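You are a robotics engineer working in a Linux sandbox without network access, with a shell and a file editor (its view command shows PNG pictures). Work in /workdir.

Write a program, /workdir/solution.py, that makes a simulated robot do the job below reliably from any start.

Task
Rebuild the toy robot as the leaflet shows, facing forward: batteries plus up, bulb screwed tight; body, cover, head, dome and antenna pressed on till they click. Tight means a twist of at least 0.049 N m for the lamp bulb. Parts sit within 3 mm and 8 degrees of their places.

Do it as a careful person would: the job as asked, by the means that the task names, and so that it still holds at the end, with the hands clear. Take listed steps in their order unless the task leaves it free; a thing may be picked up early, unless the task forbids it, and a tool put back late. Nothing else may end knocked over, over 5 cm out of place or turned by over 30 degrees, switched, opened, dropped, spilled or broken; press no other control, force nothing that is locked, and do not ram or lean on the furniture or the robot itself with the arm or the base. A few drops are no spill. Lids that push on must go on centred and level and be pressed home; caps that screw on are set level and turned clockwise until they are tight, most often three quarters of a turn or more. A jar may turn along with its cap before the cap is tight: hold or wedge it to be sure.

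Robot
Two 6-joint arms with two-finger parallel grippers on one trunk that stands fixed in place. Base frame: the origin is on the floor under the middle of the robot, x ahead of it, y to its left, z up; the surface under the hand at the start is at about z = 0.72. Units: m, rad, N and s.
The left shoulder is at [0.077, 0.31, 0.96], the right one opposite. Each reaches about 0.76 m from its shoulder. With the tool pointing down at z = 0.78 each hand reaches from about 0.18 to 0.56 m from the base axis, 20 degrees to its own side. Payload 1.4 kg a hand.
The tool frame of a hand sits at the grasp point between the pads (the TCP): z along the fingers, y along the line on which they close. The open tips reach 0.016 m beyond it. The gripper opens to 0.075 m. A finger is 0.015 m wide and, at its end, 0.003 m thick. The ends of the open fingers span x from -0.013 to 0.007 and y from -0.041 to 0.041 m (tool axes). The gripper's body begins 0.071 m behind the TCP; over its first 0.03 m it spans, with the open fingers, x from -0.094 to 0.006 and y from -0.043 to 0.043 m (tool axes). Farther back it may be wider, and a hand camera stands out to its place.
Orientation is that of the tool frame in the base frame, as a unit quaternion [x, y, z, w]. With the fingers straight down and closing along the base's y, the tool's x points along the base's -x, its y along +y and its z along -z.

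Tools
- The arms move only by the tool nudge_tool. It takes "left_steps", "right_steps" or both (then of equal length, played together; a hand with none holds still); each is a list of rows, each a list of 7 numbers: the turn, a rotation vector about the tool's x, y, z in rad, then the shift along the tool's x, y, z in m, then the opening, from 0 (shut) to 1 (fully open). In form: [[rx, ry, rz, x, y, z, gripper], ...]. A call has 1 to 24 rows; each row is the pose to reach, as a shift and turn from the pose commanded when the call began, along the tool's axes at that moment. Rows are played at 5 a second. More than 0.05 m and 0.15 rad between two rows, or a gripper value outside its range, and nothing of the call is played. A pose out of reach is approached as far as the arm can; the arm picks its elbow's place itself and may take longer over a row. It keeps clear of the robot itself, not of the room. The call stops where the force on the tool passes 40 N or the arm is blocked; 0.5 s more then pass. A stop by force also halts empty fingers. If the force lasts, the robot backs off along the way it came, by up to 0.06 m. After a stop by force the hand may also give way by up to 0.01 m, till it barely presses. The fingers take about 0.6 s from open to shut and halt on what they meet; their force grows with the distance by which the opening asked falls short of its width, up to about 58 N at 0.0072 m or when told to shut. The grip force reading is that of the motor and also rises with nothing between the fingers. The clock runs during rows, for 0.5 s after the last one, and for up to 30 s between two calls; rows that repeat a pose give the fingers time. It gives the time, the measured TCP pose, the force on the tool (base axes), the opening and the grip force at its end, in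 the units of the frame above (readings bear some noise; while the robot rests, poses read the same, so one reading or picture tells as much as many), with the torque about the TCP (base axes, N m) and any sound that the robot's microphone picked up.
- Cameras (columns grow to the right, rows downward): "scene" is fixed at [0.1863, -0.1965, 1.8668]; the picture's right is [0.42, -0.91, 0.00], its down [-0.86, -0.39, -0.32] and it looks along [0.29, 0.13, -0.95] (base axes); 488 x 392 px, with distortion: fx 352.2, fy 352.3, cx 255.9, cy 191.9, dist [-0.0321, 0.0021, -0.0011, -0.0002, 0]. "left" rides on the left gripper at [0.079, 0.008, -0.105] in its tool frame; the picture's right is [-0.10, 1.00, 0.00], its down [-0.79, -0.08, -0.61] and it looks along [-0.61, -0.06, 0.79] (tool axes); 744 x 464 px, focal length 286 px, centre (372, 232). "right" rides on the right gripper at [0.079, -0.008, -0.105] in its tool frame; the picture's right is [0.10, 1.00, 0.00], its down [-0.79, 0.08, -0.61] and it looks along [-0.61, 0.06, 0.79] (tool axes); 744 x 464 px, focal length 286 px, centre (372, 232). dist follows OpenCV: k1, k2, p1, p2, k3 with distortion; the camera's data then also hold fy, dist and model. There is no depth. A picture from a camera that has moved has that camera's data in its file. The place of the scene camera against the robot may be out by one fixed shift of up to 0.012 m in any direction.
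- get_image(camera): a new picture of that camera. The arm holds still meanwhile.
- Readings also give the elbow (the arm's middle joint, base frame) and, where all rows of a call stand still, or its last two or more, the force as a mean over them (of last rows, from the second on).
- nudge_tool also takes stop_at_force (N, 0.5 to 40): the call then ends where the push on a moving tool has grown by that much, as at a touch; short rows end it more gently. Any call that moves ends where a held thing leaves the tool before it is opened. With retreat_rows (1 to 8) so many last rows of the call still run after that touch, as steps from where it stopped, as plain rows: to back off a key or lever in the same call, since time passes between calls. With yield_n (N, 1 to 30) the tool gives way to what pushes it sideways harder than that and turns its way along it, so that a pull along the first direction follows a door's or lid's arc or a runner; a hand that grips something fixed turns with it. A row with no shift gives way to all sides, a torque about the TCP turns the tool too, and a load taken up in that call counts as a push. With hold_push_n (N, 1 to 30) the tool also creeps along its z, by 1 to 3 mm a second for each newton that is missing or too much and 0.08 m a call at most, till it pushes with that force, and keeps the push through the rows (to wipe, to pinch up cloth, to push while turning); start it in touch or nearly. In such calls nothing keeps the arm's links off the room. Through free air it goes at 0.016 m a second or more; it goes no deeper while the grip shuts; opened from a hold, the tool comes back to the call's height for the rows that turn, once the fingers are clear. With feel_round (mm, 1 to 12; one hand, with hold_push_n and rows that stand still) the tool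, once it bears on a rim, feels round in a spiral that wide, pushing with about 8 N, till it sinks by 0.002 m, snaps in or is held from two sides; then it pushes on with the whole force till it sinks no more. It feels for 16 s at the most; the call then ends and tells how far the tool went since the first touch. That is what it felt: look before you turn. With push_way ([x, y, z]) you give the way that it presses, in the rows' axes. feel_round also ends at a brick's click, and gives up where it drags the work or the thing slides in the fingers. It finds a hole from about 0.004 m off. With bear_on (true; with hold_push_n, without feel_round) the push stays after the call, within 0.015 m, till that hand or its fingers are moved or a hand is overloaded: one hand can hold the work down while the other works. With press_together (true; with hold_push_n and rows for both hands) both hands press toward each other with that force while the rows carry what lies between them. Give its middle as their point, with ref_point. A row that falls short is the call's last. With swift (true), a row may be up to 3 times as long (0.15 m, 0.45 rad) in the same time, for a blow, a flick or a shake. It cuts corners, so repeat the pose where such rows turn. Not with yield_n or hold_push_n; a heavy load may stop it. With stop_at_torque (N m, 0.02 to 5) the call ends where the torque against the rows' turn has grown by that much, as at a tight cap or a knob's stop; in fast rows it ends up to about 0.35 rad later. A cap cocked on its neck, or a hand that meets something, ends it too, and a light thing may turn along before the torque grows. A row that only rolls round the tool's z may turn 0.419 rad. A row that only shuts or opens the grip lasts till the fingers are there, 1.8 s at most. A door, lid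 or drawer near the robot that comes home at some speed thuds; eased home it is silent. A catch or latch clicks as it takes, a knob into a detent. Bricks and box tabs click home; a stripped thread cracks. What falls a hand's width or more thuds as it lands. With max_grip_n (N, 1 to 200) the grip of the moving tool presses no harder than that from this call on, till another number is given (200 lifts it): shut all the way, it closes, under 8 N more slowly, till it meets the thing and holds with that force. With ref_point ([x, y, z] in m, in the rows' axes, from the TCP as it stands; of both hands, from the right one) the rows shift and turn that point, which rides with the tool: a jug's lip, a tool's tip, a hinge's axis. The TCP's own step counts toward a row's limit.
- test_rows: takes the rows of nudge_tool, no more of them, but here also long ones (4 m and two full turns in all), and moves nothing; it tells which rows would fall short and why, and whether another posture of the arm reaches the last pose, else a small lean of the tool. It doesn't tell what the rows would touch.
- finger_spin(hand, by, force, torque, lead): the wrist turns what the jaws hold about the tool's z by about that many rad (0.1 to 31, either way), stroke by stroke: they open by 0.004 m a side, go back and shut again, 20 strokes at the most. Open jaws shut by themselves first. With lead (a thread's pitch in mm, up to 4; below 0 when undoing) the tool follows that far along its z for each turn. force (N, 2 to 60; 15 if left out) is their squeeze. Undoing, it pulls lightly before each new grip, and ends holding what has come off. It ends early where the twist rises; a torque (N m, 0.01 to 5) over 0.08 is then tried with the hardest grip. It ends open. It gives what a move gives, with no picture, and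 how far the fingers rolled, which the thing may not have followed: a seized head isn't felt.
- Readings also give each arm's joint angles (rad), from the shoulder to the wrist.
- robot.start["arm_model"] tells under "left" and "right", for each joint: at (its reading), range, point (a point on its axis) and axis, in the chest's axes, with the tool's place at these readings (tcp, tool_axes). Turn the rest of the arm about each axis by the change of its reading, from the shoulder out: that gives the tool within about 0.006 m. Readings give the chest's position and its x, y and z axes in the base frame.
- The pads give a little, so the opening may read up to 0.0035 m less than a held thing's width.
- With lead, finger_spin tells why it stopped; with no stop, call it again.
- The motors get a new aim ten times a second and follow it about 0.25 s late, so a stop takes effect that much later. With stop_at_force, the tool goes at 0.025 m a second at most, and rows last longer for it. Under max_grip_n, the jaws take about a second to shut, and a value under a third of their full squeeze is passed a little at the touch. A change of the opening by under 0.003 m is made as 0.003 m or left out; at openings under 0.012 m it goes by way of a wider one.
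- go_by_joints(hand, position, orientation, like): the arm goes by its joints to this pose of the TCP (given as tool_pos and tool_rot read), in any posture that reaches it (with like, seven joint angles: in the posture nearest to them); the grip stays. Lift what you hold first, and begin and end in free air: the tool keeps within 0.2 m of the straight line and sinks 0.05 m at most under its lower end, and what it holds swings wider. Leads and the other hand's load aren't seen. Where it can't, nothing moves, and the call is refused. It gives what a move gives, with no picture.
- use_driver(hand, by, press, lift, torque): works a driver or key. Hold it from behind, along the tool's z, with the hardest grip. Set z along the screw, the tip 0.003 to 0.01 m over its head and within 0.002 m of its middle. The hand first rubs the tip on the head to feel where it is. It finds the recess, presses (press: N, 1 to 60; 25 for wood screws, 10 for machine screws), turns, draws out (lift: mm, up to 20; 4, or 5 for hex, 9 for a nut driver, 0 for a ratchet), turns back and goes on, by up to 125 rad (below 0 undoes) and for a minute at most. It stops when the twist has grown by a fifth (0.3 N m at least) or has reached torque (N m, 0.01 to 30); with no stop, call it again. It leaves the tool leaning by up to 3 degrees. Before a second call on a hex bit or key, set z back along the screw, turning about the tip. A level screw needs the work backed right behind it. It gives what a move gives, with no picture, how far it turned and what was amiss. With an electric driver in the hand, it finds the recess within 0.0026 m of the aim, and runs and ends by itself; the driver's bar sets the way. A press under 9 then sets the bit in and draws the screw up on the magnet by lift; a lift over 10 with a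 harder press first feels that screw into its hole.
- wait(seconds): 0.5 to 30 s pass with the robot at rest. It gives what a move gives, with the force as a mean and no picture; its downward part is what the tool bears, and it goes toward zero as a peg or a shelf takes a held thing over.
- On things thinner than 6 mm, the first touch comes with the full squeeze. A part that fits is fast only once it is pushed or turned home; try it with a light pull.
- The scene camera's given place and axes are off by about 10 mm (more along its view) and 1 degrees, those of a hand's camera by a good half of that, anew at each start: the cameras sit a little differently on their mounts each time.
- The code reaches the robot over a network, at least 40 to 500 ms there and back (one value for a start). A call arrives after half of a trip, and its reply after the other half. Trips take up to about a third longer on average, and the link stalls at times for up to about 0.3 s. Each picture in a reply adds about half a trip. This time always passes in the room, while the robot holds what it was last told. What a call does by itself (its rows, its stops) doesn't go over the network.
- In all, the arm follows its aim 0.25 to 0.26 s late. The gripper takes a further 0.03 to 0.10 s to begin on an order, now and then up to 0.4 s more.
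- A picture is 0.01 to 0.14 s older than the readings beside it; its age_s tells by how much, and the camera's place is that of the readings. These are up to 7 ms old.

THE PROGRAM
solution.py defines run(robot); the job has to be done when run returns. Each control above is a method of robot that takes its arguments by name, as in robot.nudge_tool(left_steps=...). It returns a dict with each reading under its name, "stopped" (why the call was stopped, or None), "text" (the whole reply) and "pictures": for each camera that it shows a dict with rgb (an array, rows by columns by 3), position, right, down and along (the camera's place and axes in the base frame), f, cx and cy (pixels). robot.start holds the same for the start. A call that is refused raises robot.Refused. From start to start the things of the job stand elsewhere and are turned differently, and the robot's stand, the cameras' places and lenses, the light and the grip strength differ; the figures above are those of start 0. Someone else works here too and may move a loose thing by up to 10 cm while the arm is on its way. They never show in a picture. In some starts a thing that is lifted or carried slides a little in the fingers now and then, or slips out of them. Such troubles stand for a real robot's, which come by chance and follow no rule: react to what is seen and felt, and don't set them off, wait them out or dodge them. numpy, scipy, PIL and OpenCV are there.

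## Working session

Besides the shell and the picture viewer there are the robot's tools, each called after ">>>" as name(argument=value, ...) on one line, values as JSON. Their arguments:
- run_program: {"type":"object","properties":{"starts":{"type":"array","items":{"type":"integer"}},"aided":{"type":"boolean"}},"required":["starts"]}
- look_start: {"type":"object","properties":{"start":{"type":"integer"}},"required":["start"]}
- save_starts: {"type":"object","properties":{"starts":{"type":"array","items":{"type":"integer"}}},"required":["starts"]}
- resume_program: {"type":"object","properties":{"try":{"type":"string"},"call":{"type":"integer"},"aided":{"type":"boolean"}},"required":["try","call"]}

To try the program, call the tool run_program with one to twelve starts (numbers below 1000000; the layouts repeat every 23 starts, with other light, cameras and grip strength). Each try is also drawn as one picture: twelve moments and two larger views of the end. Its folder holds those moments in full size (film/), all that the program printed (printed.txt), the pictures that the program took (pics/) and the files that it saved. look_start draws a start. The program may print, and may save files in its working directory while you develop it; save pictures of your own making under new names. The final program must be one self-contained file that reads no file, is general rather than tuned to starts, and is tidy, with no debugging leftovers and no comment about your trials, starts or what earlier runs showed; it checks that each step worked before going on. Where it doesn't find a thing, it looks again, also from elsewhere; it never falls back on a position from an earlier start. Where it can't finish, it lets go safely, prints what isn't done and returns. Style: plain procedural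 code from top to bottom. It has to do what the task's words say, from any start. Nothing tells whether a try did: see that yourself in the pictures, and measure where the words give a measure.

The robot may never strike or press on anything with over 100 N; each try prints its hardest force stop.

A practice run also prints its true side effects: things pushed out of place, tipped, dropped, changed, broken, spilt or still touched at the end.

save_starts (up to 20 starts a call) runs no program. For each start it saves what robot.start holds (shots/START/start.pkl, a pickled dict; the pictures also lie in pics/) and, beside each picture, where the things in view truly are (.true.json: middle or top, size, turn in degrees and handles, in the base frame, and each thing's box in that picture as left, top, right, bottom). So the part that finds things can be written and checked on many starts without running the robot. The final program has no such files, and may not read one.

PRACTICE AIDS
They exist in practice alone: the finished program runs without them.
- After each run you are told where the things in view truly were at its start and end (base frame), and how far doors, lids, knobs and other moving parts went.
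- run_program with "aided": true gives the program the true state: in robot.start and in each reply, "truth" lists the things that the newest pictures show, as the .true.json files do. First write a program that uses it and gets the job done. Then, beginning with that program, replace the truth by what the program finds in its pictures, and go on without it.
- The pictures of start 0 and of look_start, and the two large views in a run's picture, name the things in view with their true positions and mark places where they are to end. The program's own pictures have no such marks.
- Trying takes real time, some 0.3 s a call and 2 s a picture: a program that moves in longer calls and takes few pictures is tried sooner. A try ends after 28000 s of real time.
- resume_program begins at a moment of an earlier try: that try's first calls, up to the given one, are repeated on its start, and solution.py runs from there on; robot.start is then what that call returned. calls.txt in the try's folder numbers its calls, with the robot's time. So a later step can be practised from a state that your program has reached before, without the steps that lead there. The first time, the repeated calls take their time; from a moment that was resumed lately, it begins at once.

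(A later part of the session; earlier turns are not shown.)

```bash
cd /workdir; cat src/g_sight.py
```

```text
# ---------------------------------------------------------------- Seeing where things are

UP, X, Y = (0, 0), 0, 1
WAYS = dict(  # how each kind of thing may lie: an axis, and the degrees by which it is turned about that
    rack=[UP], tray=[UP], base=[UP], body=[(X, 90), (Y, 90), (Y, -90), UP, (X, -90)], cover=[UP, (X, 90), (X, -90)],
    head=[UP, (X, 90), (X, -90), (Y, 90), (Y, -90), (X, 180)], arm=[UP, (X, 90), (X, -90), (Y, 90)],
    panel=[UP, (X, 90), (X, -90)], leg=[UP, (X, 90), (Y, 90)], battery=[UP, (X, 90)], dome=[UP, (X, 90), (X, 137), (X, 180)],
    bulb=[UP, (X, 90)], antenna=[(X, 90)])
TELLS = [  # a colour that gives a kind away, the least and most of it that shows (square mm), and the score that a fit must reach
    ('base', 'teal', 2500, 12000, 0.62), ('body', 'red', 1500, 10000, 0.62), ('cover', 'teal', 1500, 9000, 0.6), ('head', 'red', 25, 800, 0.61),
    ('arm', 'red', 50, 900, 0.63), ('panel', 'cream', 400, 3500, 0.55), ('leg', 'stripe', 50, 1200, 0.65), ('battery', 'green', 80, 800, 0.65),
    ('dome', 'red', 60, 330, 0.62), ('dome', 'glass', 500, 2500, 0.63), ('bulb', 'orange', 70, 450, 0.5), ('antenna', 'red', 40, 220, 0.56)]
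BERTHS = [  # where a kind is kept on its foam (mm)
    ('cover', 'rack', (-30, -3, 16)), ('arm', 'rack', (-75, 65, 21)), ('arm', 'rack', (30, 65, 21)), ('panel', 'tray', (52, -65, 3.5))]
ROUND = ('battery', 'bulb', 'dome', 'antenna')
FOUND, SURE = 0.62, 0.75


def lying(kind, way):
    """The pose of a thing that lies in this way on the ground, with its middle over the origin."""
    R, model = turn(way[0], way[1] * DEG), model_of(kind)
    return shift(-np.r_[apply(R, model['middle'])[:2], apply(R, model['corners'])[:, 2].min()]) @ R


def headings(kind, way, step):
    whole = step if kind in ROUND and way[1] % 180 == 0 else 180 if kind == 'leg' else 360
    return turn(2, np.arange(0, whole, step) * DEG)


@functools.cache
def lookalikes(kind):
    """The turns of a thing that change its looks only in details."""
    cube = [pose(R, np.zeros(3)) for R in np.round(Rotation.create_group('O').as_matrix())]
    turns = dict(head=cube, body=[R for R in cube if R[1, 1]], leg=[turn(2, np.pi / 2)], battery=[turn(0, np.pi)],
                 bulb=[turn(0, np.pi)], rack=[], tray=[], dome=[], antenna=[]).get(kind, [turn(2, np.pi)])
    centre = shift(dict(head=(0, 0, 0.02), body=(0, 0, 0.035), arm=(0.0223, 0, 0)).get(kind, model_of(kind)['middle'] * [0, 0, 1]))
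    return [centre @ R @ inv(centre) for R in turns if angle_of(R) > 0.1]


def evidence(found):
    return (found['score'] - 0.4) * found['shown']


def weigh_rivals(view, name, found, others, rivals):
    """Tries a fit's lookalikes, given as pairs of turn and lag. Gives the best fit and, if that is the same, the rivals still in the race."""
    prior = adjoint(shift(shape(name)['middle'])) @ spread(4, 4) @ adjoint(shift(-shape(name)['middle']))
    fits = [fit(view, shape(name), found['pose'] @ S, prior, others) for S in [np.eye(4)] + [S for S, _ in rivals]]
    lags = [lag + evidence(fits[0]) - evidence(other) for (_, lag), other in zip(rivals, fits[1:])]
    if min(lags, default=0) < -1:
        return fits[1 + np.argmin(lags)], None
    return found, [(S, lag) for (S, _), lag in zip(rivals, lags) if lag < 5 + 0.15 * evidence(fits[0])]


def screens_for(eye, name, point, radius):
    """The grippers and the things that may hide a ball from a camera's pose."""
    screens = [(gripper_screens(round(arms[hand]['width'] / MM)), inv(where(hand)) @ eye, 1 * MM) for hand in SIDE]
    ray = point - eye[:3, 3]
    for other in known():
        to = middle_of(other) - eye[:3, 3]
        nearest = np.clip(to @ ray / (ray @ ray), 0, 1) * ray
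        if other != name and np.linalg.norm(to - nearest) < radius + shape(other)['radius']:
            screens.append((shape(other)['screens'], inv(where(other)) @ eye, -0.7 * MM))
    return screens


def believe(view, model, T, J, found, coarseness=0.25):
    """Hands a fit to the filter. However many edges it rests on, it is good only to a part of a pixel."""
    point = apply(found['pose'], model['middle'])
    pixel, ray = coarseness * point[2] / view['f'], unit(apply(inv(found['pose']), np.zeros(3)) - model['middle'])
    A = adjoint(shift(model['middle']))
    floor = np.diag([model['radius'] ** -2] * 3 + [1.0] * 3)
    floor[3:, 3:] += np.outer(ray, ray) * (point[2] / model['radius']) ** 2
    soften = np.linalg.inv(np.eye(6) + found['information'] @ A @ floor @ A.T * pixel ** 2) * ramp(found['score'], 0.3, 0.8) ** 2
    learn(J, soften @ found['information'], soften @ (found['pull'] + found['information'] @ untwist(inv(T) @ found['pose'])))


def fit_near(view, model, T, prior, others):
    """Fits a model that is expected at T, sliding it into place first where that is in doubt."""
    A = adjoint(shift(-model['middle']))
    about = A @ prior @ A.T
    scale = view['f'] / apply(T, model['middle'])[2]
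    aside = scale * np.sqrt(np.trace((T[:3, :3] @ about[3:, 3:] @ T[:3, :3].T)[:2, :2]))
    turned = scale * model['radius'] * np.sqrt(np.trace(about[:3, :3]) / 6)
    starts = [T] * int(aside < 4) + [start for _, start in slide(view, model, T, 3 * aside + 4, others, 2) if aside > 1.5]
    widths = [width for width in (6, 4) if width < 2 * turned] + [2.5, 1.4, 0.8]
    return max((fit(view, model, start, prior, others, T, widths) for start in starts or [T]), key=lambda found: found['score'])


def might_move(name):
    """What has moved if a thing is not in its place, and by what covariance. A part that is home goes with the whole toy."""
    frame = frames[name]
    if frame['on'] != 'room' and frame.get('home'):
        return might_move(frame['on'])
    flat = np.array([0.02, 0.02, 1]) if frame['resting'] else np.ones(3)
    return name, spread_about(where(name), shape(name)['middle'], 5 * flat, 5 * flat[[2, 2, 0]])


def screens_round(hand, name):
    return screens_for(where(hand + ' camera'), name, middle_of(name), shape(name)['radius'])


def sight(view, hand, name):
    """Corrects a thing's place by a picture. Gives how well it showed, or None if too little of it is in view."""
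    model, frame = shape(name), frames[name]
    T, J = relative(hand + ' camera', name)
    if apply(T, model['middle'])[2] < 0.04:
        return None
    others = screens_round(hand, name)
    shown = outline(view, model, T, others)[2].sum()
    if shown < 9 or shown < 0.25 * outline(view | dict(centre=view['size'] * 5, size=view['size'] * 10), model, T)[2].sum():
        return None
    prior = J @ now['P'] @ J.T + spread(0.1, 0.1)
    found = fit_near(view, model, T, prior, others)
    if frame['on'] != 'room' and not frame.get('home'):
        found['score'] = found['edges']
    elif found['score'] < SURE and (shown > 50 or not frame.get('home')):
        mover, moved = might_move(name)
        second = fit_near(view, model, T, prior + J[:, SPAN[mover]] @ moved @ J[:, SPAN[mover]].T, others)
        if second['score'] > max(FOUND, found['score'] + max(0.07, 3 / shown)) and second['shown'] > 0.7 * shown:
            found = second
            loosen(mover, moved * max(1, angle_of(inv(T) @ found['pose']) / (8 * DEG)) ** 2)
    frame['misses'] = (frame['misses'] + 1) * (found['score'] < 0.45)
    frame['trust'] = 0 if frame['misses'] else max(frame['trust'], quality(found))
    frame['best'] = max(frame['best'], frame['trust'])
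    if frame['misses']:
        return found['score']
    if frame.get('rivals') and 'step' not in frame:
        found, frame['rivals'] = weigh_rivals(view, name, found, others, frame['rivals'])
        if frame['rivals'] is None:
            adopt(view, hand, name, found, frame['on'])
            return found['score']
    believe(view, model, T, J, found)
    rest_on_ground(name)
    return found['score']


def try_poses(name, views, poses):
    """Tries other poses of a thing against the pictures of one or both hands at once, and goes on with one that suits them clearly better."""
    model, before, results = shape(name), beliefs(), []
    screens = {hand: screens_for(where(hand + ' camera'), name, middle_of(name), 2.5 * model['radius']) for hand in views}
    eyes = {hand: inv(where(hand + ' camera')) @ where(frames[name]['on']) for hand in views}
    rough = [sum(score for hand, view in views.items() for score, _ in slide(view, model, eyes[hand] @ T, 4, screens[hand])) for T in poses]
    for k in [None, *np.argsort(rough)[::-1][:4 + len(poses) // 150]]:
        go_back_to(*before)
        if k is not None:
            put(name, poses[k])
            loosen(name, play_in_jaws(name, 5, 2.5) if frames[name]['on'] in SIDE else spread(0.7, [0.4, 0.4, 1.5]))
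        fits, P = {}, now['P'].copy()
        for widths in [(4, 2.5, 1.4)] * (k is not None) + [(2.5, 1.4, 0.8), (1.4, 0.8)]:
            now['P'] = P.copy()
            for hand, view in views.items():
                T, J = relative(hand + ' camera', name)
                fits[hand] = fit(view, model, T, J @ now['P'] @ J.T + spread(0.1, 0.1), screens[hand], None, widths)
                if fits[hand]['shown']:
                    believe(view, model, T, J, fits[hand] | dict(score=SURE))
        score = sum(found['edges'] * found['shown'] for found in fits.values()) / (sum(found['shown'] for found in fits.values()) + 4)
        results.append((score + 0.05, before) if k is None else (score, (P, *beliefs()[1:])))
    go_back_to(*max(results, key=lambda result: result[0])[1])


def other_poses(name, far):
    """Where a part may have got to, by a little or by much: between the pads if it is held, else along the way into its seat."""
    frame = frames[name]
    if frame['on'] not in SIDE:
        return seat_of(frame['step']) @ rise(np.arange(0, ENTRY[kind_of(name)] + 2 if far else 9, 2) * MM)
    points = [TIPS + (x, 0, z) for x in np.array([-3.5, 0, 3.5]) * MM for z in np.array([-3.5, 0, 3.5]) * MM]
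    if far:
        skin = apply(frame['pose'], shape(name)['skin'][:, :3])
        faces = skin[np.abs(np.abs(skin[:, 1]) - frame['width'] / 2) < 2.5 * MM] * [1, 0, 1]
        points += list(np.unique(np.round(faces / 0.006), axis=0) * 0.006)
    angles = np.arange(-180, 180, 12) if far else np.array([-7, 0, 7])
    return [shift(TIPS) @ R @ shift(-point) @ frame['pose'] for R in turn(1, angles * DEG) for point in points[::len(points) // 70 + 1]]


def sight_part(name, views, doubted=False):
    """Corrects the pose of a part that is held or has just been put in, searching ever wider if need be. Gives how well it showed at best."""
    for far in (None, False, True)[doubted:]:
        if far is not None:
            try_poses(name, views, other_poses(name, far))
        before = beliefs()
        scores = [score for hand, view in views.items() for score in [sight(view, hand, name)] if score is not None]
        if not scores or far or (min(scores) > 0.66 if far is None else max(scores) > 0.6):
            break
        go_back_to(*before)
    frames[name]['misses'] = int(max(scores, default=1) < 0.5)
    return max(scores, default=0.0)


def ground_under(points):
    """The height of the table or of the foam under each point."""
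    height = np.full(len(points), TABLE)
    for foam in set(FOAMS) & set(frames):
        height[(np.abs(apply(inv(where(foam)), points)[:, :2]) < [0.1, 0.095]).all(1)] = TABLE + 0.016
    return height


def rest_on_ground(name):
    """Once a thing is seen to lie flat on the table or on foam, tells the filter that it does so exactly."""
    frame, kind, T = frames[name], kind_of(name), where(name)
    if frame['on'] != 'room' or frame['resting']:
        return
    middle, corners = middle_of(name), apply(T, shape(name)['corners'])
    ground = np.full(1, TABLE) if name in FOAMS else ground_under(corners + 0.004 * unit(corners - middle))
    for way in WAYS[kind]:
        flat = lying(kind, way)
        up = flat[2, :3] if kind not in ROUND else np.r_[np.linalg.norm(flat[2, :2]) * unit(T[2, :2]), flat[2, 2]]
        tilt = np.cross(T[:3, :3] @ up, [0, 0, 1])
        height = ground[0] + apply(flat, shape(name)['middle'])[2]
        sunk = ground[0] > TABLE and way == UP and kind in ('battery', 'panel', 'bulb', 'arm')
        if np.ptp(ground) == 0 and not sunk and T[2, :3] @ up > np.cos(8 * DEG) and abs(height - middle[2]) < (0.03 if name in FOAMS else 0.008):
            wanted = shift([*middle[:2], height]) @ twist([*tilt, 0, 0, 0]) @ shift(-middle) @ T
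            slack = 3 if kind in ROUND and way != UP else 0.15
            assume('room', name, wanted, shape(name)['middle'], [slack, slack, 1e3], [1e4, 1e4, 0.4])
            frame['resting'] = True


def ray_point(view, eye, pixel, height):
    """Where a pixel's ray meets a height, and at what depth."""
    ray = eye[:3, :3] @ np.r_[(pixel - view['centre']) / view['f'], 1]
    depth = (height - eye[2, 3]) / min(ray[2], -1e-6)
    return eye[:3, 3] + depth * ray, depth


def loose_patches(view, hand, colour, least, most):
    """The pixels in the middle of those patches of a colour on the table that no known thing accounts for."""
    eye, mask = where(hand + ' camera'), (view['colours'][COLOURS.index(colour)] > 128).astype(np.uint8)
    plain = colour in ('stripe', 'glass', 'cream')
    covers = [(gripper_screens(round(arms[h]['width'] / MM)), where(h)) for h in SIDE if plain or h == hand]
    covers += [(shape(name)['screens'], where(name)) for name in known() if ('step' in frames[name] or not frames[name]['misses'])
               and (colour == 'glass' if name in FOAMS else plain or COLOURS.index(colour) in shape(name)['skin'][:, 6])]
    covers += [(shape('shop')['screens'], now['shop'])] if 'shop' in now else []
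    for screens, T in covers:
        for corners in screens['corners']:
            corners = apply(inv(eye) @ T, corners)
            if corners[:, 2].min() > 0.01:
                ring = cv2.convexHull(np.round(project(view, corners)).astype(np.int32))
                cv2.polylines(cv2.fillConvexPoly(mask, ring, 0), [ring], True, 0, 7)
    mask = cv2.morphologyEx(mask, cv2.MORPH_OPEN if colour == 'glass' else cv2.MORPH_CLOSE, np.ones((13 if colour == 'stripe' else 5,) * 2, np.uint8))
    _, _, boxes, pixels = cv2.connectedComponentsWithStats(mask)
    patches = []
    for area, pixel in sorted(zip(boxes[1:, 4], pixels[1:]), key=lambda patch: -patch[0])[:40]:
        point, depth = ray_point(view, eye, pixel, TABLE + 0.025)
        area *= (depth / view['f'] / MM) ** 2 * depth / np.linalg.norm(point - eye[:3, 3])
        if least < area < most and 0.19 < point[0] < 0.78 and abs(point[1]) < 0.68 and depth < 0.45:
            patches.append(pixel)
    return patches[:5]


def search(view, hand, name, colour, pixel, least):
    """The best fit of a thing, lying in any of its ways, that puts one of its colours on a pixel; None if none is good."""
    kind, model, eye = kind_of(name), shape(name), where(hand + ' camera')
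    point, depth = ray_point(view, eye, pixel, TABLE + 0.025)
    others = screens_for(eye, name, point, 1.5 * model['radius'])
    size = model['radius'] * view['f'] / depth
    telling, tries = model['skin'][model['skin'][:, 6] == COLOURS.index(colour)], []
    for way in WAYS[kind]:
        for T in rise(TABLE + 0.008 * (kind != 'base')) @ headings(kind, way, 15) @ lying(kind, way):
            facing = np.maximum(telling[:, 3:6] @ T[:3, :3].T @ unit(eye[:3, 3] - point), 0) + 1e-6
            spot = apply(T, facing @ telling[:, :3] / facing.sum())
            tries += slide(view, model, inv(eye) @ shift(ray_point(view, eye, pixel, spot[2])[0] - spot) @ T, 0.55 * size + 4, others[:2])
    tries = sorted(tries, key=lambda pair: -pair[0])[:5]
    tries += [(1, inv(eye) @ where(foam) @ shift(np.multiply(berth, MM))) for kept, foam, berth in BERTHS if kept == kind and foam in frames]
    fits, centre = [], shift(model['middle'])
    for score, T in tries:
        for step in (14 * DEG, 14 * DEG, 7 * DEG) * (kind in ('head', 'body', 'dome')):
            turns = [T @ centre @ turn(axis, s * step) @ inv(centre) for axis in range(3) for s in BOTH]
            score, T = max([(score, T)] + [pair for U in turns for pair in slide(view, model, U, 6, others[:2])], key=lambda pair: pair[0])
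        prior = spread_about(eye @ T, model['middle'], 8, 12)
        found = fit(view, model, T, prior, others, None, [w for w in (6, 4) if w < size / 10] + [2.5, 2, 1.4, 0.8])
        points, colours, _ = skin_points(view, model, found['pose'], others, None)
        off = np.linalg.norm(project(view, apply(found['pose'], points[colours == COLOURS.index(colour)])) - pixel, axis=1)
        fits += [found] * int(off.min(initial=1e3) < 0.45 * size and quality(found) > least)
    return max(fits, key=evidence, default=None)


def search_round(view, hand, name):
    """The best fit of a thing that lies as it did, but has been shifted or turned on the table; None if none is good."""
    model, eye, middle, tries = shape(name), where(hand + ' camera'), middle_of(name), []
    lowest = apply(where(name), model['corners'])[:, 2].min()
    others = screens_for(eye, name, middle, 0.15)
    for x, y in itertools.product(np.arange(-3, 4) * 0.033, repeat=2):
        point = middle + [x, y, 0]
        point[2] += ground_under(point[None])[0] - lowest if name not in FOAMS else 0
        depth = apply(inv(eye), point)[2]
        for R in turn(2, np.array([0, -20, 20]) * DEG)[:(1 if kind_of(name) in ('battery', 'dome') else 3) * (0.05 < depth < 0.4)]:
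            tries += slide(view, model, inv(eye) @ shift(point) @ R @ shift(-middle) @ where(name), 0.022 * view['f'] / depth, others)
    fits = [fit(view, model, T, spread_about(eye @ T, model['middle'], [4, 4, 12], 10), others, None, (4, 2.5, 2, 1.4, 0.8))
            for _, T in sorted(tries, key=lambda pair: -pair[0])[:4]]
    return max([found for found in fits if quality(found) > 0.68], key=evidence, default=None)


def quality(found):
    return found['score'] * found['shown'] / (found['shown'] + 3)


def adopt(view, hand, name, found, parent='room'):
    """Takes a thing that a search has found into the filter."""
    eye, rivals = where(hand + ' camera'), [(S, 0) for S in lookalikes(kind_of(name))]
    others = screens_for(eye, name, apply(eye @ found['pose'], shape(name)['middle']), shape(name)['radius'])
    found, left = weigh_rivals(view, name, found, others, rivals)
    enter(name, 'room', eye @ found['pose'], spread_about(eye @ found['pose'], shape(name)['middle'], 15, 40))
    frames[name].update(rivals=rivals if left is None else left, trust=quality(found), best=quality(found))
    believe(view, shape(name), *relative(hand + ' camera', name), found)
    move_onto(parent, name)
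    rest_on_ground(name)
    if name == 'rack':
        now.setdefault('shop', where(name))


def credible(name, found, hand):
    """Whether a fit lies where nothing else is known to be and, unless it is very good, not far from where the thing was once clearly seen."""
    middle = apply(where(hand + ' camera') @ found['pose'], shape(name)['middle'])
    firm = [other for other in known() if other != name and ('step' in frames[other] or trust_in(other) > 0.7)]
    strayed = frames.get(name, {}).get('best', 0) > 0.7 and np.linalg.norm(middle - middle_of(name)) > 0.13
    return all(np.linalg.norm(middle - middle_of(other)) > 0.013 for other in firm) and (quality(found) > 0.7 or not strayed)


def loose(kind):
    return [name for name in riding('room') if kind_of(name) == kind and 'step' not in frames[name]]


def spot_things(view, hand):
    """Searches a picture for all that is missing, the large things first."""
    for name in riding('room'):
        found = frames[name]['misses'] and frames[name]['best'] > 0.65 and 'step' not in frames[name] and search_round(view, hand, name)
        if found and credible(name, found, hand):
            adopt(view, hand, name, found)
    for kind, colour, least, most, score in TELLS:
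        names = [name for name in PARTS if kind_of(name) == kind and (name not in frames or name in loose(kind))]
        for pixel in loose_patches(view, hand, colour, least, most) if names else []:
            name = min(names, key=trust_in)
            found = trust_in(name) < 0.72 and search(view, hand, name, colour, pixel, max(score, trust_in(name) + 0.02))
            if found and credible(name, found, hand):
                adopt(view, hand, name, found)
        for name, foam, berth in [(name, foam, berth) for kept, foam, berth in BERTHS for name in names if kept == kind]:
            if not trust_in(foam) and trust_in(name) and where(name)[2, 2] > 0.9:
                eye, T = where(hand + ' camera'), where(name) @ shift(np.multiply(berth, -MM))
                others = screens_for(eye, foam, T[:3, 3], shape(foam)['radius'])
                found = fit_near(view, shape(foam), inv(eye) @ T, spread_about(T, np.multiply(berth, MM), 4, 6), others)
                if found['score'] > 0.7 and found['shown'] > 35:
                    adopt(view, hand, foam, found)
                    frames[name]['pose'] = where(foam) @ shift(np.multiply(berth, MM))
                    disturb(name, 4, 6)
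                    sight(view, hand, name)


def trust_in(name):
    """How well a thing has shown at best; nought if it has not been found, or was not where it should have shown."""
    return frames[name]['trust'] if name in frames else 0


def take_view(hand):
    picture = now['robot'].get_image(camera=hand)['pictures'][hand]
    gain = wood_balance(picture['rgb'])
    arms[hand]['gain'] = arms[hand]['gain'] if gain is None else gain
    return make_view(picture, arms[hand]['gain'])


def look(hand, names=None):
    """Takes a picture and corrects these things' places by it, or all places, and searches it for what is missing."""
    view = take_view(hand)
    scores = {name: sight(view, hand, name) or 0.0 for name in names or known() if name in frames}
    if names is None or 0 < scores[names[0]] < 0.45:
        spot_things(view, hand)
    return scores


def sight_fingers(view, hand):
    """Finds from the fingers in its picture how a camera sits on its hand."""
    model = finger_model(arms[hand]['width'] / MM)
    T, J = relative(hand + ' camera', hand)
    prior = J @ now['P'] @ J.T + spread(0.1, 0.1)
    starts = [pair for depth in np.arange(-15, 16, 5) * MM for pair in slide(view, model, rise(depth) @ T, 70)]
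    fits = [fit(view, model, start, prior, (), T, (4, 2.5, 1.4, 0.8)) for start in [T] + [s for _, s in sorted(starts, key=lambda pair: -pair[0])[:3]]]
    found = max(fits, key=lambda f: f['edges'])
    if found['edges'] > 0.6:
        believe(view, model, T, J, found, 1.0)
    return found['edges'] > 0.6


def viewpoints(hand, points, distance, tilt, across):
    """Joint angles, the best first, for a camera to see these points from about this far and this many degrees off the vertical."""
    target, other = points.mean(0), OTHER[hand]
    grid = np.meshgrid(np.arange(-180, 180, 15), np.arange(10, 81, 10), np.array([0.88, 1, 1.15, 1.35, 1.6, 2]) * distance)
    azimuth, slope, far = (values.ravel() for values in grid)
    gaze = shift(target) @ turn(2, azimuth * DEG) @ turn(1, np.pi - slope * DEG) @ rise(-far)
    screens = [(shape(name)['screens'], inv(where(name))) for name in known() if np.linalg.norm(middle_of(name) - target) < 0.25]
    screens += [(gripper_screens(round(arms[other]['width'] / MM)), inv(where(other)))] * bool(riding(other))
    unseen = [np.any([hidden(some, apply(T, point), apply(T, gaze[:, :3, 3]), -1.5 * MM) for some, T in screens] + [far < 0], 0) for point in points]
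    cost = 2.5 * np.mean(unseen, 0) + ((slope - tilt) / 35) ** 2 + 2 * np.abs(np.log(far / distance))
    cost += 0 if across is None else 2 * (gaze[:, :3, 2] @ unit(across)) ** 2
    roll, aside = (values.ravel() for values in np.meshgrid(np.arange(-90, 91, 22.5), (-30, 0, 30)))
    eyes = gaze[:, None] @ (turn(2, (roll + 90) * DEG) @ turn(1, aside * DEG) @ turn(0, -23 * DEG))
    q = joints_for(hand, eyes.reshape(-1, 4, 4) @ inv(frames[hand + ' camera']['pose']))
    cost = (cost[:, None] + (roll / 200) ** 2 + (aside / 70) ** 2).ravel() + 0.7 * travel_of(q, arms[hand]['q'])
    return q[leeway(q) > 0.08][np.argsort(cost[leeway(q) > 0.08])]


def aim_camera(hand, points, distance, tilt, across=None, beside=None):
    """Takes a camera to a viewpoint, looking across a given way if it can and clear of the other arm at the joint angles beside it."""
    choices = viewpoints(hand, points, distance, tilt, across)
    for _ in range(12):
        clear = []
        while len(choices) and not np.any(clear):
            choices = choices[len(clear):]
            q = choices[:80]
            gaps = [gap_to_arm(OTHER[hand], other, all_balls(hand, q)) for other in beside or []] + [gap_at(hand, q, False)] if len(q) else [[]]
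            clear = np.min(gaps, 0) > 0.018
        if not np.any(clear):
            break
        choices = choices[np.argmax(clear):]
        try:
            return go(hand, choices[0], beside=beside)
        except RuntimeError:
            choices = choices[travel_of(choices, choices[0]) > 0.07]
    raise RuntimeError(f'the {hand} camera has no view of the place')


def calibrate_camera(hand):
    """Shows the camera its own fingers, at two openings, against the bare table."""
    for place in ([0.31, 0.43, 0.87], [0.29, 0.33, 0.87], [0.33, 0.5, 0.87]):
        go(hand, backward(hand, shift(np.multiply(place, [1, SIDE[hand], 1])) @ DOWN))
        seen = []
        for opening in (75, 30):
            set_jaws(hand, opening * MM)
            seen.append(sight_fingers(take_view(hand), hand))
        set_jaws(hand, 75 * MM)
        if all(seen):
            return
    raise RuntimeError(f'the {hand} camera does not show its fingers')


def lookouts(hand, swings):
    """Joint angles from which a camera sees the middle, the far and the near part of the table, at these swings of the arm."""
    poses = []
    for out, height, lean in ((0.45, 0.90, 18), (0.53, 0.89, 32), (0.33, 0.91, 6)):
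        poses += [shift(shoulder(hand) * [1, 1, 0]) @ turn(2, swing * DEG) @ shift([out, 0, height]) @ turn(1, -lean * DEG) @ DOWN for swing in swings]
        swings = swings[::-1]
    return joints_for(hand, np.array(poses))
```

```bash
cd /workdir; cat dev/lg.sh; cat dev/harness.py | head -120; grep -n "def take_in" -A25 src/d_world.py
```

```text
# usage: lg.sh RUN FROMSTEP TOSTEP [extra grep -v patterns]
d=$(ls -d /workdir/runs/*$1 | tail -1)
sed -n "/STEP $2 /,/STEP $(($3+1)) /p" $d/log.txt | grep -v -e ' look:' -e 'glide:' -e 'aim_camera' -e 'every row is in' -e 'lead_in $' -e ' inspect [a-z]' -e 'take_hold [a-z]' -e 'put_in[ :]' -e 'let_go [a-z]' -e 'put_down[ :]' ${4:+-e "$4"} ${5:+-e "$5"} | sed -e 's/ [0-9]*s\] */] /' -e 's/look_at_toy: //' | cut -c1-${W:-150}
"""dev harness: logging, checkpoints, overlays.  exec'd after full.py and tools.py.  FIRST/LAST step, RESUME=(folder, step) set before."""
import traceback,builtins,resource
LOG=open('log.txt','w',buffering=1);REC=[];CALLS=[0];TRUTH={};LASTPIC={};DEPTH=[0]
def log(*a): builtins.print(f"[{CALLS[0]} {now['reply'].get('t',0):.0f}s]"+' '*DEPTH[0],*a,file=LOG)
TROUBLES=[]
def print(*a): log('PRINT',*a);TROUBLES.append(1)
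def fm(v): return '['+' '.join('%.1f'%x for x in np.r_[np.array(v[:3])/DEG,np.array(v[3:])/MM])+']'
def lean(T): return np.degrees(np.arccos(np.clip(-T[2,2],-1,1)))
class Proxy:
    def __init__(s,robot): s.robot=robot;s.Refused=robot.Refused;s.start=robot.start
    def __getattr__(s,n):
        def f(**k):
            before={h:(arms[h]['aim'].copy(),arms[h]['q'].copy(),arms[h]['bias'].copy()) for h in arms}
            try: r=getattr(s.robot,n)(**k)
            except s.Refused as e: log('REFUSED',n,e);raise
            CALLS[0]+=1
            if n=='get_image':
                LASTPIC[k['camera']]=r['pictures'][k['camera']]['rgb']
                TRUTH['now']=truth_list(r.get('truth'))
            REC.append((CALLS[0],n,k,{a:b for a,b in r.items() if a not in('pictures','text')},before,WHO[-1]))
            keys=('t:','left_','right_','chest','left joints','right joints')
            extra=[l for l in r['text'].split('\n') if l.strip() and not l.startswith(keys)]
            if extra and n!='get_image': log('TEXT',n,' / '.join(extra)[:400])
            return r
        return f
WHO=['']
def wrap(fname,after=None,before=None):
    f=globals()[fname]
    def g(*a,**k):
        if before: log(fname,before(*a,**k))
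        WHO.append(fname);DEPTH[0]+=bool(before)
        try: r=f(*a,**k)
        finally: WHO.pop();DEPTH[0]-=bool(before)
        if after: log(fname+':',after(r,*a,**k))
        return r
    globals()[fname]=g
def vs_truth(n):
    c=[t for t in TRUTH.get('now',[]) if t[0]==kind_of(n)]
    if not c or n not in frames: return ''
    t=min(c,key=lambda t:np.linalg.norm(t[1]-middle_of(n)));y,tl=yaw_tilt(where(n))
    return f"est {np.round(middle_of(n)*1e3).astype(int).tolist()} y{y:.0f} t{tl:.0f} true {np.round(t[1]*1e3).astype(int).tolist()} y{t[2]:.0f} t{t[3]:.0f}"
_take_view=take_view;LASTVIEW={}
def take_view(h):
    v=_take_view(h);LASTVIEW[h]=dict(f=v['f'],centre=v['centre'],size=v['size'],call=CALLS[0]);v['scores']={};return v
SNAP={}
def snap(r,h,names=None):
    SNAP[LASTVIEW[h]['call']]=(h,LASTVIEW[h],{n:where(n) for n in known()+['left','right','left camera','right camera']},{x:arms[x]['width'] for x in SIDE},r)
    return f"{h[0]} "+' '.join(f'{n}={v:.2f}' for n,v in r.items() if v)
wrap('look',snap)
_sight=sight
def sight(v,h,n):
    r=_sight(v,h,n);v['scores'][n]=r or 0;return r
_sight_part=sight_part
def sight_part(n,views,*a):
    r=_sight_part(n,views,*a)
    log('look:',' | '.join(snap(v['scores'],h) for h,v in views.items()));return r
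_try_poses=try_poses
def try_poses(n,views,poses):
    T=frames[n]['pose'];_try_poses(n,views,poses);c=shift(shape(n)['middle'])
    if frames[n]['pose'] is not T: log('try_poses',n,len(poses),'moved',fm(untwist(inv(T@c)@frames[n]['pose']@c)))
wrap('adopt',lambda r,v,h,n,f,*a:f"{n} q{quality(f):.2f} rivals {len(frames[n]['rivals'])} {vs_truth(n)}")
wrap('inspect',lambda r,n:f"{n} {r} doubt {doubt_of(n)*1e3:.1f} rivals {len(frames[n].get('rivals') or [])} {vs_truth(n)}",lambda n:n)
wrap('plan',lambda r,n,*a:r and f"{n} cost {r['cost']:.1f} {r['hand']} w{r['width']*1e3:.0f} lean {lean(where(n)@r['turn']@r['grip']):.0f}>{lean(r['target']@r['grip']):.0f} last {r['last']} to {np.round(r['target'][:3,3],3)} pad {np.round(r['grip'][:3,3]*1e3)}")
wrap('take_hold',lambda r,n,h,g,w:f"width {arms[h]['width']*1e3:.1f}/{w*1e3:.1f} force {now['reply'][h+'_finger_force']} off {fm(untwist(frames[n]['pose']@g))}",lambda n,*a:n)
_check_hold=check_hold
def check_hold(n):
    T=frames[n]['pose'];r=_check_hold(n);log('check_hold',n,'%.2f'%r,'moved',fm(untwist(shift(-TIPS)@frames[n]['pose']@inv(T)@shift(TIPS))),'w%.1f'%(arms[frames[n]['on']]['width']*1e3),vs_truth(n));return r
wrap('glide',lambda r,h,T,*a,**k:fm(miss_of(h,T,TIPS))+f" F{now['reply'][h+'_ft_force']}")
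_bring=bring
def bring(h,T,p,*a):
    m=miss_of(h,T,p);n=CALLS[0];WHO.append('bring');DEPTH[0]+=1
    try: _bring(h,T,p,*a)
    finally: WHO.pop();DEPTH[0]-=1
    if CALLS[0]>n: log('bring',CALLS[0]-n,fm(m),'>',fm(miss_of(h,T,p)))
wrap('inch')
wrap('go');wrap('aim_camera',lambda r,h,p,*a,**k:f"{h} dist {np.linalg.norm(where(h+' camera')[:3,3]-p.mean(0)):.3f} tilt {np.degrees(np.arccos(unit(where(h+' camera')[:3,3]-p.mean(0))[2])):.0f}")
wrap('look_at_toy',lambda r,n,s,*a:f"off {fm(off_seat(n,s))} s{r:.2f} doubt {doubt_of(n,s[1])*1e3:.2f}")
wrap('dip',lambda r,h,p,d:f"{d*1e3:.1f} z {apply(where(h),p)[2]*1e3:.1f} F{now['reply'][h+'_ft_force']}")
wrap('press',lambda r,h,p,f,*a:f"{f} at {np.round(apply(where(h),p)*1e3,1)} lean {lean(where(h)):.1f} F{now['reply'][h+'_ft_force']}")
wrap('turn_toy',lambda r:vs_truth('base'),lambda:'')
wrap('twist_bulb',lambda r,h,n,a:f"{r} T{now['reply'][h+'_wrist_torque']} grip {now['reply'][h+'_finger_force']} {vs_truth(n)}")
for _n in ('put_down','put_in','let_go','put_back'): wrap(_n,lambda r,n,*a:vs_truth(n),lambda n,*a:n)
for _n in ('survey','recover','review','press_on_top','press_by_grip','stand_clear'): wrap(_n,None,lambda *a:'')
for _n in ('lead_in','lower_in','screw_tight','finish','make_way','locate'): wrap(_n,lambda r,*a:r,lambda *a:'')
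wrap('way_out',lambda r,n:r and f"{n} -> {r[0]} "+(f"{r[1][1]} way {np.round(r[1][3],2)} travel {r[1][4]*1e3:.0f} cost {r[1][0]:.1f}" if r[1] else 'aside'))
wrap('shove',lambda r,n,*a:vs_truth(n),lambda n,*a:n+' '+vs_truth(n))
wrap('push_along',lambda r,h,g,w:fm(miss_of(h,g,TIPS_END))+f" F{now['reply'][h+'_ft_force']}")
def save(tag):
    pickle.dump((CALLS[0],{k:v for k,v in now.items() if k not in('robot','reply')},arms,frames,errors),open(f'state_{tag}.pkl','wb'))
def restore(robot,path):
    CALLS[0],n,a,f,e=pickle.load(open(path,'rb'));now.clear();now.update(n,robot=robot,reply=robot.start);arms.update(a);frames.clear();frames.update(f);errors.update(e)
    for k in dict(trying=[],failed=[]): now.setdefault(k,[])
    for fr in frames.values():
        for k,v in dict(fumbles=0,resting=False,rivals=[],home='step' in fr).items(): fr.setdefault(k,v)
    for h in SIDE: arms[h].setdefault('drag',np.zeros((2,6)))
class Enough(Exception): pass
_do_step=do_step;SUMMARY=[]
def do_step(step,*a):
    i=STEPS.index(step)
    if i<FIRST: return True
    if i>LAST: raise Enough
    save(i);log('======== STEP',i,step);c=CALLS[0];t=now['reply']['t'] if 't' in now['reply'] else 0
    r=_do_step(step,*a);SUMMARY.append(f"{step[0][:3]}{'' if r else '!'}{CALLS[0]-c}{'*'*len(TROUBLES)}");TROUBLES.clear();save(i+1)
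    return r
_run=run
def run(robot):
    global begin,calibrate_camera,survey
    try:
        if RESUME:
            keep=survey
            def once(): globals()['survey']=keep
            begin=lambda r:restore(r,RESUME.replace('*',os.getcwd().split('start')[-1]));calibrate_camera=lambda h:None;survey=once
        _run(Proxy(robot))
    except Enough: pass
    except Exception: log(traceback.format_exc());builtins.print(traceback.format_exc()[-300:])
    finally:
        pickle.dump((REC,SNAP),open('rec.pkl','wb'))
        builtins.print(*SUMMARY,'cpu%.0f'%time.process_time(),'mem%d'%(resource.getrusage(0).ru_maxrss/1e3))
67:def take_in(reply):
68-    """Notes a reply's readings. The farther an arm has gone, the less is left of what was known of its drift."""
69-    now.update(reply=reply, clicks=now['clicks'] + ('snap' in reply['text'] or 'click' in reply['text']))
70-    for hand, arm in arms.items():
71-        q, drift = read_joints(hand, reply), hand + ' drift'
72-        kept = np.exp(-np.linalg.norm(q - arm['q']) / 0.3)
73-        errors[drift] *= kept
74-        now['P'][SPAN[drift]] *= kept
75-        now['P'][:, SPAN[drift]] *= kept
76-        loosen(drift, np.diag((1 - kept ** 2) * DRIFT ** 2))
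77-        arm.update(q=q, width=reply[hand + '_gripper_width'])
78-
79-
80-def joint_error(hand, q):
81-    return errors[hand + ' offset'] + errors[hand + ' sag'] * own_weight(q) + errors[hand + ' drift']
82-
83-
84-def step_up(name):
85-    """What a hand, camera or thing is on, and its pose there."""
86-    if name in SIDE:
87-        return name + ' shoulder', forward(name, arms[name]['q'] + joint_error(name, arms[name]['q']))
88-    return frames[name]['on'], frames[name]['pose']
89-
90-
91-def where(name):
92-    if name == 'room':
```

```bash
cd /workdir; grep -n "dome" runs/022_start0/log.txt | head -5; wc -l runs/022_start0/log.txt; tail -5 runs/022_start0/calls.txt
```

```text
18:[20 30s]  adopt: dome q0.67 rivals 0 est [493, -209, 742] y2 t1 true [487, -180, 755] y-90 t0
24:[23 38s]  look: l rack=0.82 base=0.84 body=0.87 cover=0.71 head=0.75 dome=0.82 antenna=0.65
35:[37 62s]  look: r rack=0.77 base=0.84 cover=0.80 arm 1=0.83 arm 2=0.83 head=0.84 dome=0.89 antenna=0.77
37:[40 66s]  look: r rack=0.88 tray=0.86 base=0.87 leg 1=0.82 leg 2=0.87 body=0.91 battery 1=0.76 panel=0.79 cover=0.85 arm 1=0.88 arm 2=0.84 head=0.86 dome=0.86
43:[49 79s]  look: r rack=0.91 base=0.86 body=0.86 cover=0.83 arm 1=0.84 head=0.75 bulb=0.80 dome=0.83 antenna=0.77
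1234 runs/022_start0/log.txt
1115 2576.2 s nudge_tool
1116 2576.6 s get_image
1117 2577.3 s test_rows
1118 2583.0 s nudge_tool
1119 2584.7 s nudge_tool
```

```bash
cd /workdir; W=170 bash dev/lg.sh 022_start0 12 12 'bring' | head -110
```

```text
[973] ======== STEP 12 ('dome', 'head', (0, 0, 40), 0)
[973] locate 
[976] inspect: dome True doubt 2.0 rivals 0 est [486, -184, 755] y4 t0 true [488, -180, 755] y-90 t0
[976] locate: dome
[976] plan: dome cost 0.2 right w40 lean 7>7 last True to [ 0.32 -0.04  0.93] pad [-0.  2. 23.]
[983] take_hold: width 39.3/39.6 force 16.5 off [0.0 0.1 -0.0 -1.5 0.0 -1.6]
[985] check_hold dome 0.85 moved [-0.2 -0.1 0.4 0.3 0.0 -0.8] w39.3 est [487, -184, 783] y-146 t1 true [489, -180, 782] y-91 t1
[985] plan: dome cost 0.1 right w39 lean 8>7 last True to [ 0.32 -0.04  0.93] pad [-0.  3. 20.]
[988] check_hold dome 0.83 moved [0.2 0.0 0.4 0.1 -0.1 -0.0] w39.3 est [319, -42, 983] y-94 t1 true [318, -41, 982] y-128 t1
[994] off [-0.1 0.2 0.0 0.7 0.1 32.2] s0.85 doubt 0.40
[997] off [0.1 -0.1 0.0 1.0 0.9 7.3] s0.85 doubt 0.47
[1002] dip: 4.5 z 933.6 F[-2.8, -4.0, -0.8]
[1004] off [-1.1 -0.4 0.0 -1.9 -2.0 2.9] s0.86 doubt 0.50
[1005] press: 3.0 at [318.6 -39.1 933. ] lean 6.6 F[-3.7, -4.5, 2.9]
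[1008] off [-1.1 -0.4 0.0 -1.8 -1.7 3.3] s0.87 doubt 0.47
[1009] dip: -1.9 z 936.3 F[0.9, 0.2, 0.5]
[1014] dip: 6.9 z 932.1 F[-3.4, -3.7, -1.8]
[1016] off [-0.9 -1.0 0.0 -0.2 0.1 1.3] s0.83 doubt 0.44
[1017] press: 3.0 at [320.5 -40.5 931.2] lean 5.9 F[-4.0, -3.1, 2.1]
[1020] off [-0.9 -0.8 0.0 -0.5 0.3 1.3] s0.83 doubt 0.30
[1020] lead_in: True
[1020] lower_in 
[1021] press: 6 at [319.7 -40.2 930.5] lean 5.8 F[-0.4, -0.3, 8.4]
[1022] press: 11 at [319.4 -40.1 929.1] lean 5.7 F[0.7, -0.1, 14.4]
[1023] press: 15 at [318.4 -40.  925. ] lean 5.4 F[-0.2, -1.6, 14.8]
[1024] press: 18 at [318.4 -39.9 922.8] lean 5.2 F[-2.0, -2.1, 19.6]
[1025] press: 21 at [318.8 -40.3 922.3] lean 5.0 F[-1.7, -2.1, 24.4]
[1026] press: 24 at [317.5 -40.9 920. ] lean 4.7 F[-1.5, -2.4, 25.8]
[1027] press: 27 at [317.9 -41.3 916.8] lean 4.5 F[-2.6, -2.4, 27.8]
[1028] press: 30 at [317.9 -41.4 916.2] lean 4.3 F[-2.5, -1.3, 32.4]
[1029] lower_in: False
[1032] try_poses dome 27 moved [0.6 3.2 -0.5 0.4 -0.1 4.9]
[1032] off [-0.8 0.6 0.0 -1.6 1.6 38.4] s0.89 doubt 0.42
[1036] off [-0.9 0.6 0.0 -1.7 1.6 38.4] s0.88 doubt 0.38
[1042] off [-0.6 -0.5 0.0 0.1 1.2 6.4] s0.84 doubt 0.33
[1047] dip: 5.5 z 931.9 F[-0.5, 0.5, 1.6]
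[1049] off [-1.2 -1.5 0.0 0.2 0.4 1.8] s0.88 doubt 0.32
[1050] press: 3.0 at [320.9 -41.2 931.1] lean 3.0 F[-0.7, -1.2, 3.9]
[1053] off [-1.2 -1.5 0.0 0.0 0.8 1.5] s0.88 doubt 0.30
[1053] lead_in: True
[1053] lower_in 
[1054] press: 6 at [320.3 -40.4 930.1] lean 3.0 F[-1.7, -3.6, 6.7]
[1055] press: 11 at [319.9 -39.9 928.8] lean 3.1 F[-3.4, -3.4, 12.2]
[1056] press: 15 at [319.9 -39.9 928. ] lean 3.1 F[-1.7, -1.8, 16.8]
[1057] press: 18 at [319.6 -39.5 927.5] lean 3.1 F[-2.3, -1.9, 19.8]
[1058] press: 21 at [319.7 -40.  926.7] lean 2.9 F[-0.6, -0.8, 25.2]
[1059] press: 24 at [319.  -40.8 925.1] lean 2.8 F[-1.0, -1.8, 26.5]
[1060] press: 27 at [318.4 -40.9 921.3] lean 2.8 F[-3.1, -2.3, 28.0]
[1061] press: 30 at [319.1 -41.5 920.7] lean 2.5 F[-1.0, 1.1, 33.5]
[1062] lower_in: False
[1065] off [-0.9 -1.1 0.0 -0.4 1.1 33.5] s0.78 doubt 0.38
[1069] off [-0.8 0.1 0.0 -1.0 1.2 33.8] s0.82 doubt 0.36
[1075] off [-0.6 0.6 0.0 0.0 1.0 7.7] s0.82 doubt 0.33
[1080] dip: 6.3 z 931.2 F[-3.3, -3.5, -0.5]
[1082] off [-1.3 -0.2 0.0 -0.2 0.3 1.4] s0.87 doubt 0.31
[1083] press: 3.0 at [320.6 -40.3 931. ] lean 2.2 F[-1.7, -0.5, 5.1]
[1086] off [-1.3 -0.2 0.0 -0.3 0.4 1.4] s0.89 doubt 0.29
[1086] lead_in: True
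[1086] lower_in 
[1087] press: 6 at [320.6 -40.8 930.2] lean 2.3 F[-2.7, -3.0, 6.8]
[1088] press: 11 at [320.5 -40.4 929.3] lean 2.3 F[-1.1, -1.0, 14.1]
[1089] press: 15 at [320.2 -40.1 928.5] lean 2.3 F[-1.0, -0.7, 18.6]
[1090] press: 18 at [320.3 -39.9 927.8] lean 2.3 F[-3.4, -2.9, 20.1]
[1091] press: 21 at [320.5 -40.1 927.3] lean 2.3 F[-2.3, -0.9, 24.5]
[1092] press: 24 at [319.7 -40.8 926. ] lean 2.4 F[-2.0, -1.3, 26.6]
[1093] press: 27 at [319.5 -41.  921.6] lean 2.8 F[-2.9, -2.4, 28.2]
[1094] press: 30 at [319.7 -40.8 921.1] lean 2.9 F[-0.5, -0.5, 33.2]
[1095] lower_in: False
[1098] off [-1.4 -0.7 0.0 -1.5 1.5 32.2] s0.82 doubt 0.36
[1098] PRINT Trouble: the dome does not go in.
[1098] recover 
[1098] plan: dome cost 2.8 right w39 lean 2>1 last True to [ 0.32 -0.04  0.93] pad [ 3.  0. 15.]
[1098] PRINT Trouble: the left arm has no clear way.
[1098] recover 
[1098] plan: dome cost 5.8 right w39 lean 2>1 last True to [ 0.32 -0.04  0.93] pad [ 3.  0. 15.]
[1098] PRINT Trouble: the left arm has no clear way.
[1098] recover 
[1098] plan: dome cost 10.8 right w39 lean 2>1 last True to [ 0.32 -0.04  0.93] pad [ 3.  0. 15.]
[1098] PRINT Trouble: the left arm has no clear way.
[1098] recover 
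[1098] plan: dome cost 17.8 right w39 lean 2>1 last True to [ 0.32 -0.04  0.93] pad [ 3.  0. 15.]
[1098] PRINT Trouble: the left arm has no clear way.
[1098] recover 
[1098] plan: dome cost 26.8 right w39 lean 2>1 last True to [ 0.32 -0.04  0.93] pad [ 3.  0. 15.]
[1098] PRINT Trouble: the left arm has no clear way.
[1098] recover 
[1098] plan: dome cost 37.8 right w39 lean 2>1 last True to [ 0.32 -0.04  0.93] pad [ 3.  0. 15.]
[1098] PRINT Trouble: the left arm has no clear way.
[1098] recover 
[1098] plan: dome cost 50.8 right w39 lean 2>1 last True to [ 0.32 -0.04  0.93] pad [ 3.  0. 15.]
[1098] PRINT Trouble: the left arm has no clear way.
[1098] recover 
[1098] plan: dome cost 65.8 right w39 lean 2>1 last True to [ 0.32 -0.04  0.93] pad [ 3.  0. 15.]
[1098] PRINT Trouble: the left arm has no clear way.
[1098] recover 
[1098] plan: dome cost 82.8 right w39 lean 2>1 last True to [ 0.32 -0.04  0.93] pad [ 3.  0. 15.]
[1098] PRINT Trouble: the left arm has no clear way.
[1098] recover 
[1098] plan: dome cost 101.8 right w39 lean 2>1 last True to [ 0.32 -0.04  0.93] pad [ 3.  0. 15.]
[1098] PRINT Trouble: the left arm has no clear way.
[1098] recover 
[1098] plan: dome cost 122.8 right w39 lean 2>1 last True to [ 0.32 -0.04  0.93] pad [ 3.  0. 15.]
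[1098] PRINT Trouble: the left arm has no clear way.
[1098] recover 
[1098] stand_clear 
[1104] plan: None
[1104] put_back dome
[1115] let_go: est [487, -185, 761] y-59 t7 true [319, -40, 982] y-136 t1
[1116] put_back: est [486, -183, 755] y-66 t0 true [487, -179, 755] y-96 t0
[1119] PRINT Not done: dome, antenna.
```

```bash
cd /workdir; cat dev/st.py; W=200 bash dev/lg.sh 022_start0 12 12 'bring' | grep -c TEXT; sed -n '/^\[1098/,/^\[1100/p' runs/022_start0/log.txt | head -12 | cut -c1-250; sed -n 1095,1104p runs/022_start0/calls.txt
```

```text
exec(compile(open('/workdir/dev/full.py').read(),'/workdir/dev/full.py','exec'));exec(open('/workdir/dev/tools.py').read())
import glob
def lean(T): return np.degrees(np.arccos(np.clip(-T[...,2,2],-1,1)))
def load(run,k):
    d=sorted(glob.glob(f'/workdir/runs/*{run}'))[-1]
    c,n,a,f,e=pickle.load(open(f'{d}/state_{k}.pkl','rb'));now.clear();now.update(n,robot=None,reply={});arms.clear();arms.update(a);frames.clear();frames.update(f);errors.update(e);now['failed']=[]
def gaps(balls,skip=()):
    out={n:round(float(np.min(gap_to(shape(n),where(n),balls)))*1e3,1) for n in known() if n not in skip}
    if 'shop' in now: out['shop']=round(float(np.min(gap_to(shape('shop'),now['shop'],balls)))*1e3,1)
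    out['table']=round(float((balls[...,2]-balls[...,3]).min()-TABLE)*1e3,1)
    return {k:v for k,v in out.items() if v<29}
def load_at(run,k,call,held=None):
    """state at the start of step k, with arms and things as they were at the last picture before call"""
    load(run,k);d=sorted(glob.glob(f'/workdir/runs/*{run}'))[-1];REC,SNAP=pickle.load(open(d+'/rec.pkl','rb'))
    r=[r for r in REC if r[0]==call+1][0];c=max(k for k in SNAP if k<=call);W=SNAP[c][2]
    for h in SIDE: arms[h].update(aim=r[4][h][0],q=r[4][h][1],width=SNAP[c][3][h],opening=SNAP[c][3][h])
    for n in FOAMS+PARTS:
        if n in W:
            if n not in frames: enter(n,'room',W[n],spread(1,1))
            if held and n==held[0]: frames[n].update(on=held[1],pose=inv(W[held[1]])@W[n],width=arms[held[1]]['width'])
            else: frames[n]['pose']=inv(where(frames[n]['on']))@W[n]
def why(h,q):
    b=np.concatenate([placed(tool_at(h,q),hand_balls(h)),arm_balls(h,q)],-2);x,z=b[:,0]-b[:,3],b[:,2]-b[:,3]
    return np.round(tool_at(h,q)[:3,3],3),gaps(b,riding(h)),'all %.1f'%(gap_to_room(b,riding(h))*1e3),'arm %.1f'%(gap_to_arm(OTHER[h],arms[OTHER[h]]['q'],b)*1e3)
def picture(run,call):
    d=sorted(glob.glob(f'/workdir/runs/*{run}'))[-1];REC,SNAP=pickle.load(open(d+'/rec.pkl','rb'))
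    calls=[r[0] for r in REC if r[1]=='get_image'];files=sorted(glob.glob(d+'/pics/*.png'),key=lambda f:int(os.path.basename(f).split('_')[0]))[-len(calls):]
    rgb=np.ascontiguousarray(cv2.imread(files[calls.index(call)])[:,:,::-1]);h,v=SNAP[call][:2];g=wood_balance(rgb)
    return make_view(dict(rgb=rgb,f=v['f'],cx=v['centre'][0]+.5,cy=v['centre'][1]+.5),arms[h]['gain'] if g is None else g),h,rgb
0
[1098 2490s]  look: l base=0.78 body=0.79 panel=0.71 cover=0.71 arm 1=0.83 arm 2=0.67 head=0.78 bulb=0.82 dome=0.72 | r base=0.74 cover=0.67 arm 2=0.82 head=0.83 dome=0.82
[1098 2490s]  look_at_toy: off [-1.4 -0.7 0.0 -1.5 1.5 32.2] s0.82 doubt 0.36
[1098 2490s] PRINT Trouble: the dome does not go in.
[1098 2490s] recover 
[1098 2490s] plan: dome cost 2.8 right w39 lean 2>1 last True to [ 0.32 -0.04  0.93] pad [ 3.  0. 15.]
[1098 2490s] put_in dome
[1098 2490s] PRINT Trouble: the left arm has no clear way.
[1098 2490s] recover 
[1098 2490s] plan: dome cost 5.8 right w39 lean 2>1 last True to [ 0.32 -0.04  0.93] pad [ 3.  0. 15.]
[1098 2490s] put_in dome
[1098 2490s] PRINT Trouble: the left arm has no clear way.
[1098 2490s] recover 
1095 2486.8 s nudge_tool
1096 2490.3 s nudge_tool
1097 2490.6 s get_image
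1098 2491.2 s get_image
1099 2521.8 s test_rows
1100 2527.5 s nudge_tool
1101 2528.5 s nudge_tool
1102 2529.0 s test_rows
1103 2534.7 s nudge_tool
1104 2536.1 s nudge_tool
```

```bash
cd /workdir; W=190 bash dev/lg.sh 022_start6 8 9 'bring' | sed -n '/STEP 9/,$p' | head -40
```

```text
[498] ======== STEP 9 ('arm', 'cover', (-51.1, 0, -44), 180)
[498] locate 
[502] inspect: arm 2 True doubt 2.5 rivals 0 est [580, -413, 780] y-89 t2 true [570, -420, 779] y-90 t2
[502] locate: arm 2
[502] plan: arm 2 cost 1.5 right w18 lean 36>37 last True to [ 0.36 -0.01  0.83] pad [19.  0. 71.]
[512] take_hold: width 17.5/18.0 force 20.8 off [-0.0 -0.5 0.1 -0.7 0.0 0.6]
[514] check_hold arm 2 0.64 moved [0.1 0.3 -0.5 0.2 -0.1 -0.4] w17.5 est [582, -413, 794] y-89 t1 true [570, -420, 792] y-90 t1
[514] plan: arm 2 cost 0.6 right w18 lean 36>37 last True to [ 0.35 -0.01  0.83] pad [18.  0. 71.]
[516] PRINT Trouble: the right arm has no clear way.
[516] recover 
[516] plan: arm 2 cost 1.6 right w18 lean 36>37 last True to [ 0.35 -0.01  0.83] pad [18.  0. 71.]
[516] PRINT Trouble: the right arm has no clear way.
[516] recover 
[516] plan: arm 2 cost 4.6 right w18 lean 36>37 last True to [ 0.35 -0.01  0.83] pad [18.  0. 71.]
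[516] PRINT Trouble: the right arm has no clear way.
[516] recover 
[516] plan: arm 2 cost 9.6 right w18 lean 36>37 last True to [ 0.35 -0.01  0.83] pad [18.  0. 71.]
[516] PRINT Trouble: the right arm has no clear way.
[516] recover 
[516] plan: arm 2 cost 16.6 right w18 lean 36>37 last True to [ 0.35 -0.01  0.83] pad [18.  0. 71.]
[516] PRINT Trouble: the right arm has no clear way.
[516] recover 
[516] plan: arm 2 cost 25.6 right w18 lean 36>37 last True to [ 0.35 -0.01  0.83] pad [18.  0. 71.]
[516] PRINT Trouble: the right arm has no clear way.
[516] recover 
[516] plan: arm 2 cost 36.6 right w18 lean 36>37 last True to [ 0.35 -0.01  0.83] pad [18.  0. 71.]
[516] PRINT Trouble: the right arm has no clear way.
[516] recover 
[516] plan: arm 2 cost 49.6 right w18 lean 36>37 last True to [ 0.35 -0.01  0.83] pad [18.  0. 71.]
[516] PRINT Trouble: the right arm has no clear way.
[516] recover 
[516] plan: arm 2 cost 64.6 right w18 lean 36>37 last True to [ 0.35 -0.01  0.83] pad [18.  0. 71.]
[516] PRINT Trouble: the right arm has no clear way.
[516] recover 
[516] plan: arm 2 cost 81.6 right w18 lean 36>37 last True to [ 0.35 -0.01  0.83] pad [18.  0. 71.]
[516] PRINT Trouble: the right arm has no clear way.
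[516] recover 
[516] plan: arm 2 cost 100.6 right w18 lean 36>37 last True to [ 0.35 -0.01  0.83] pad [18.  0. 71.]
[516] PRINT Trouble: the right arm has no clear way.
[516] recover 
```

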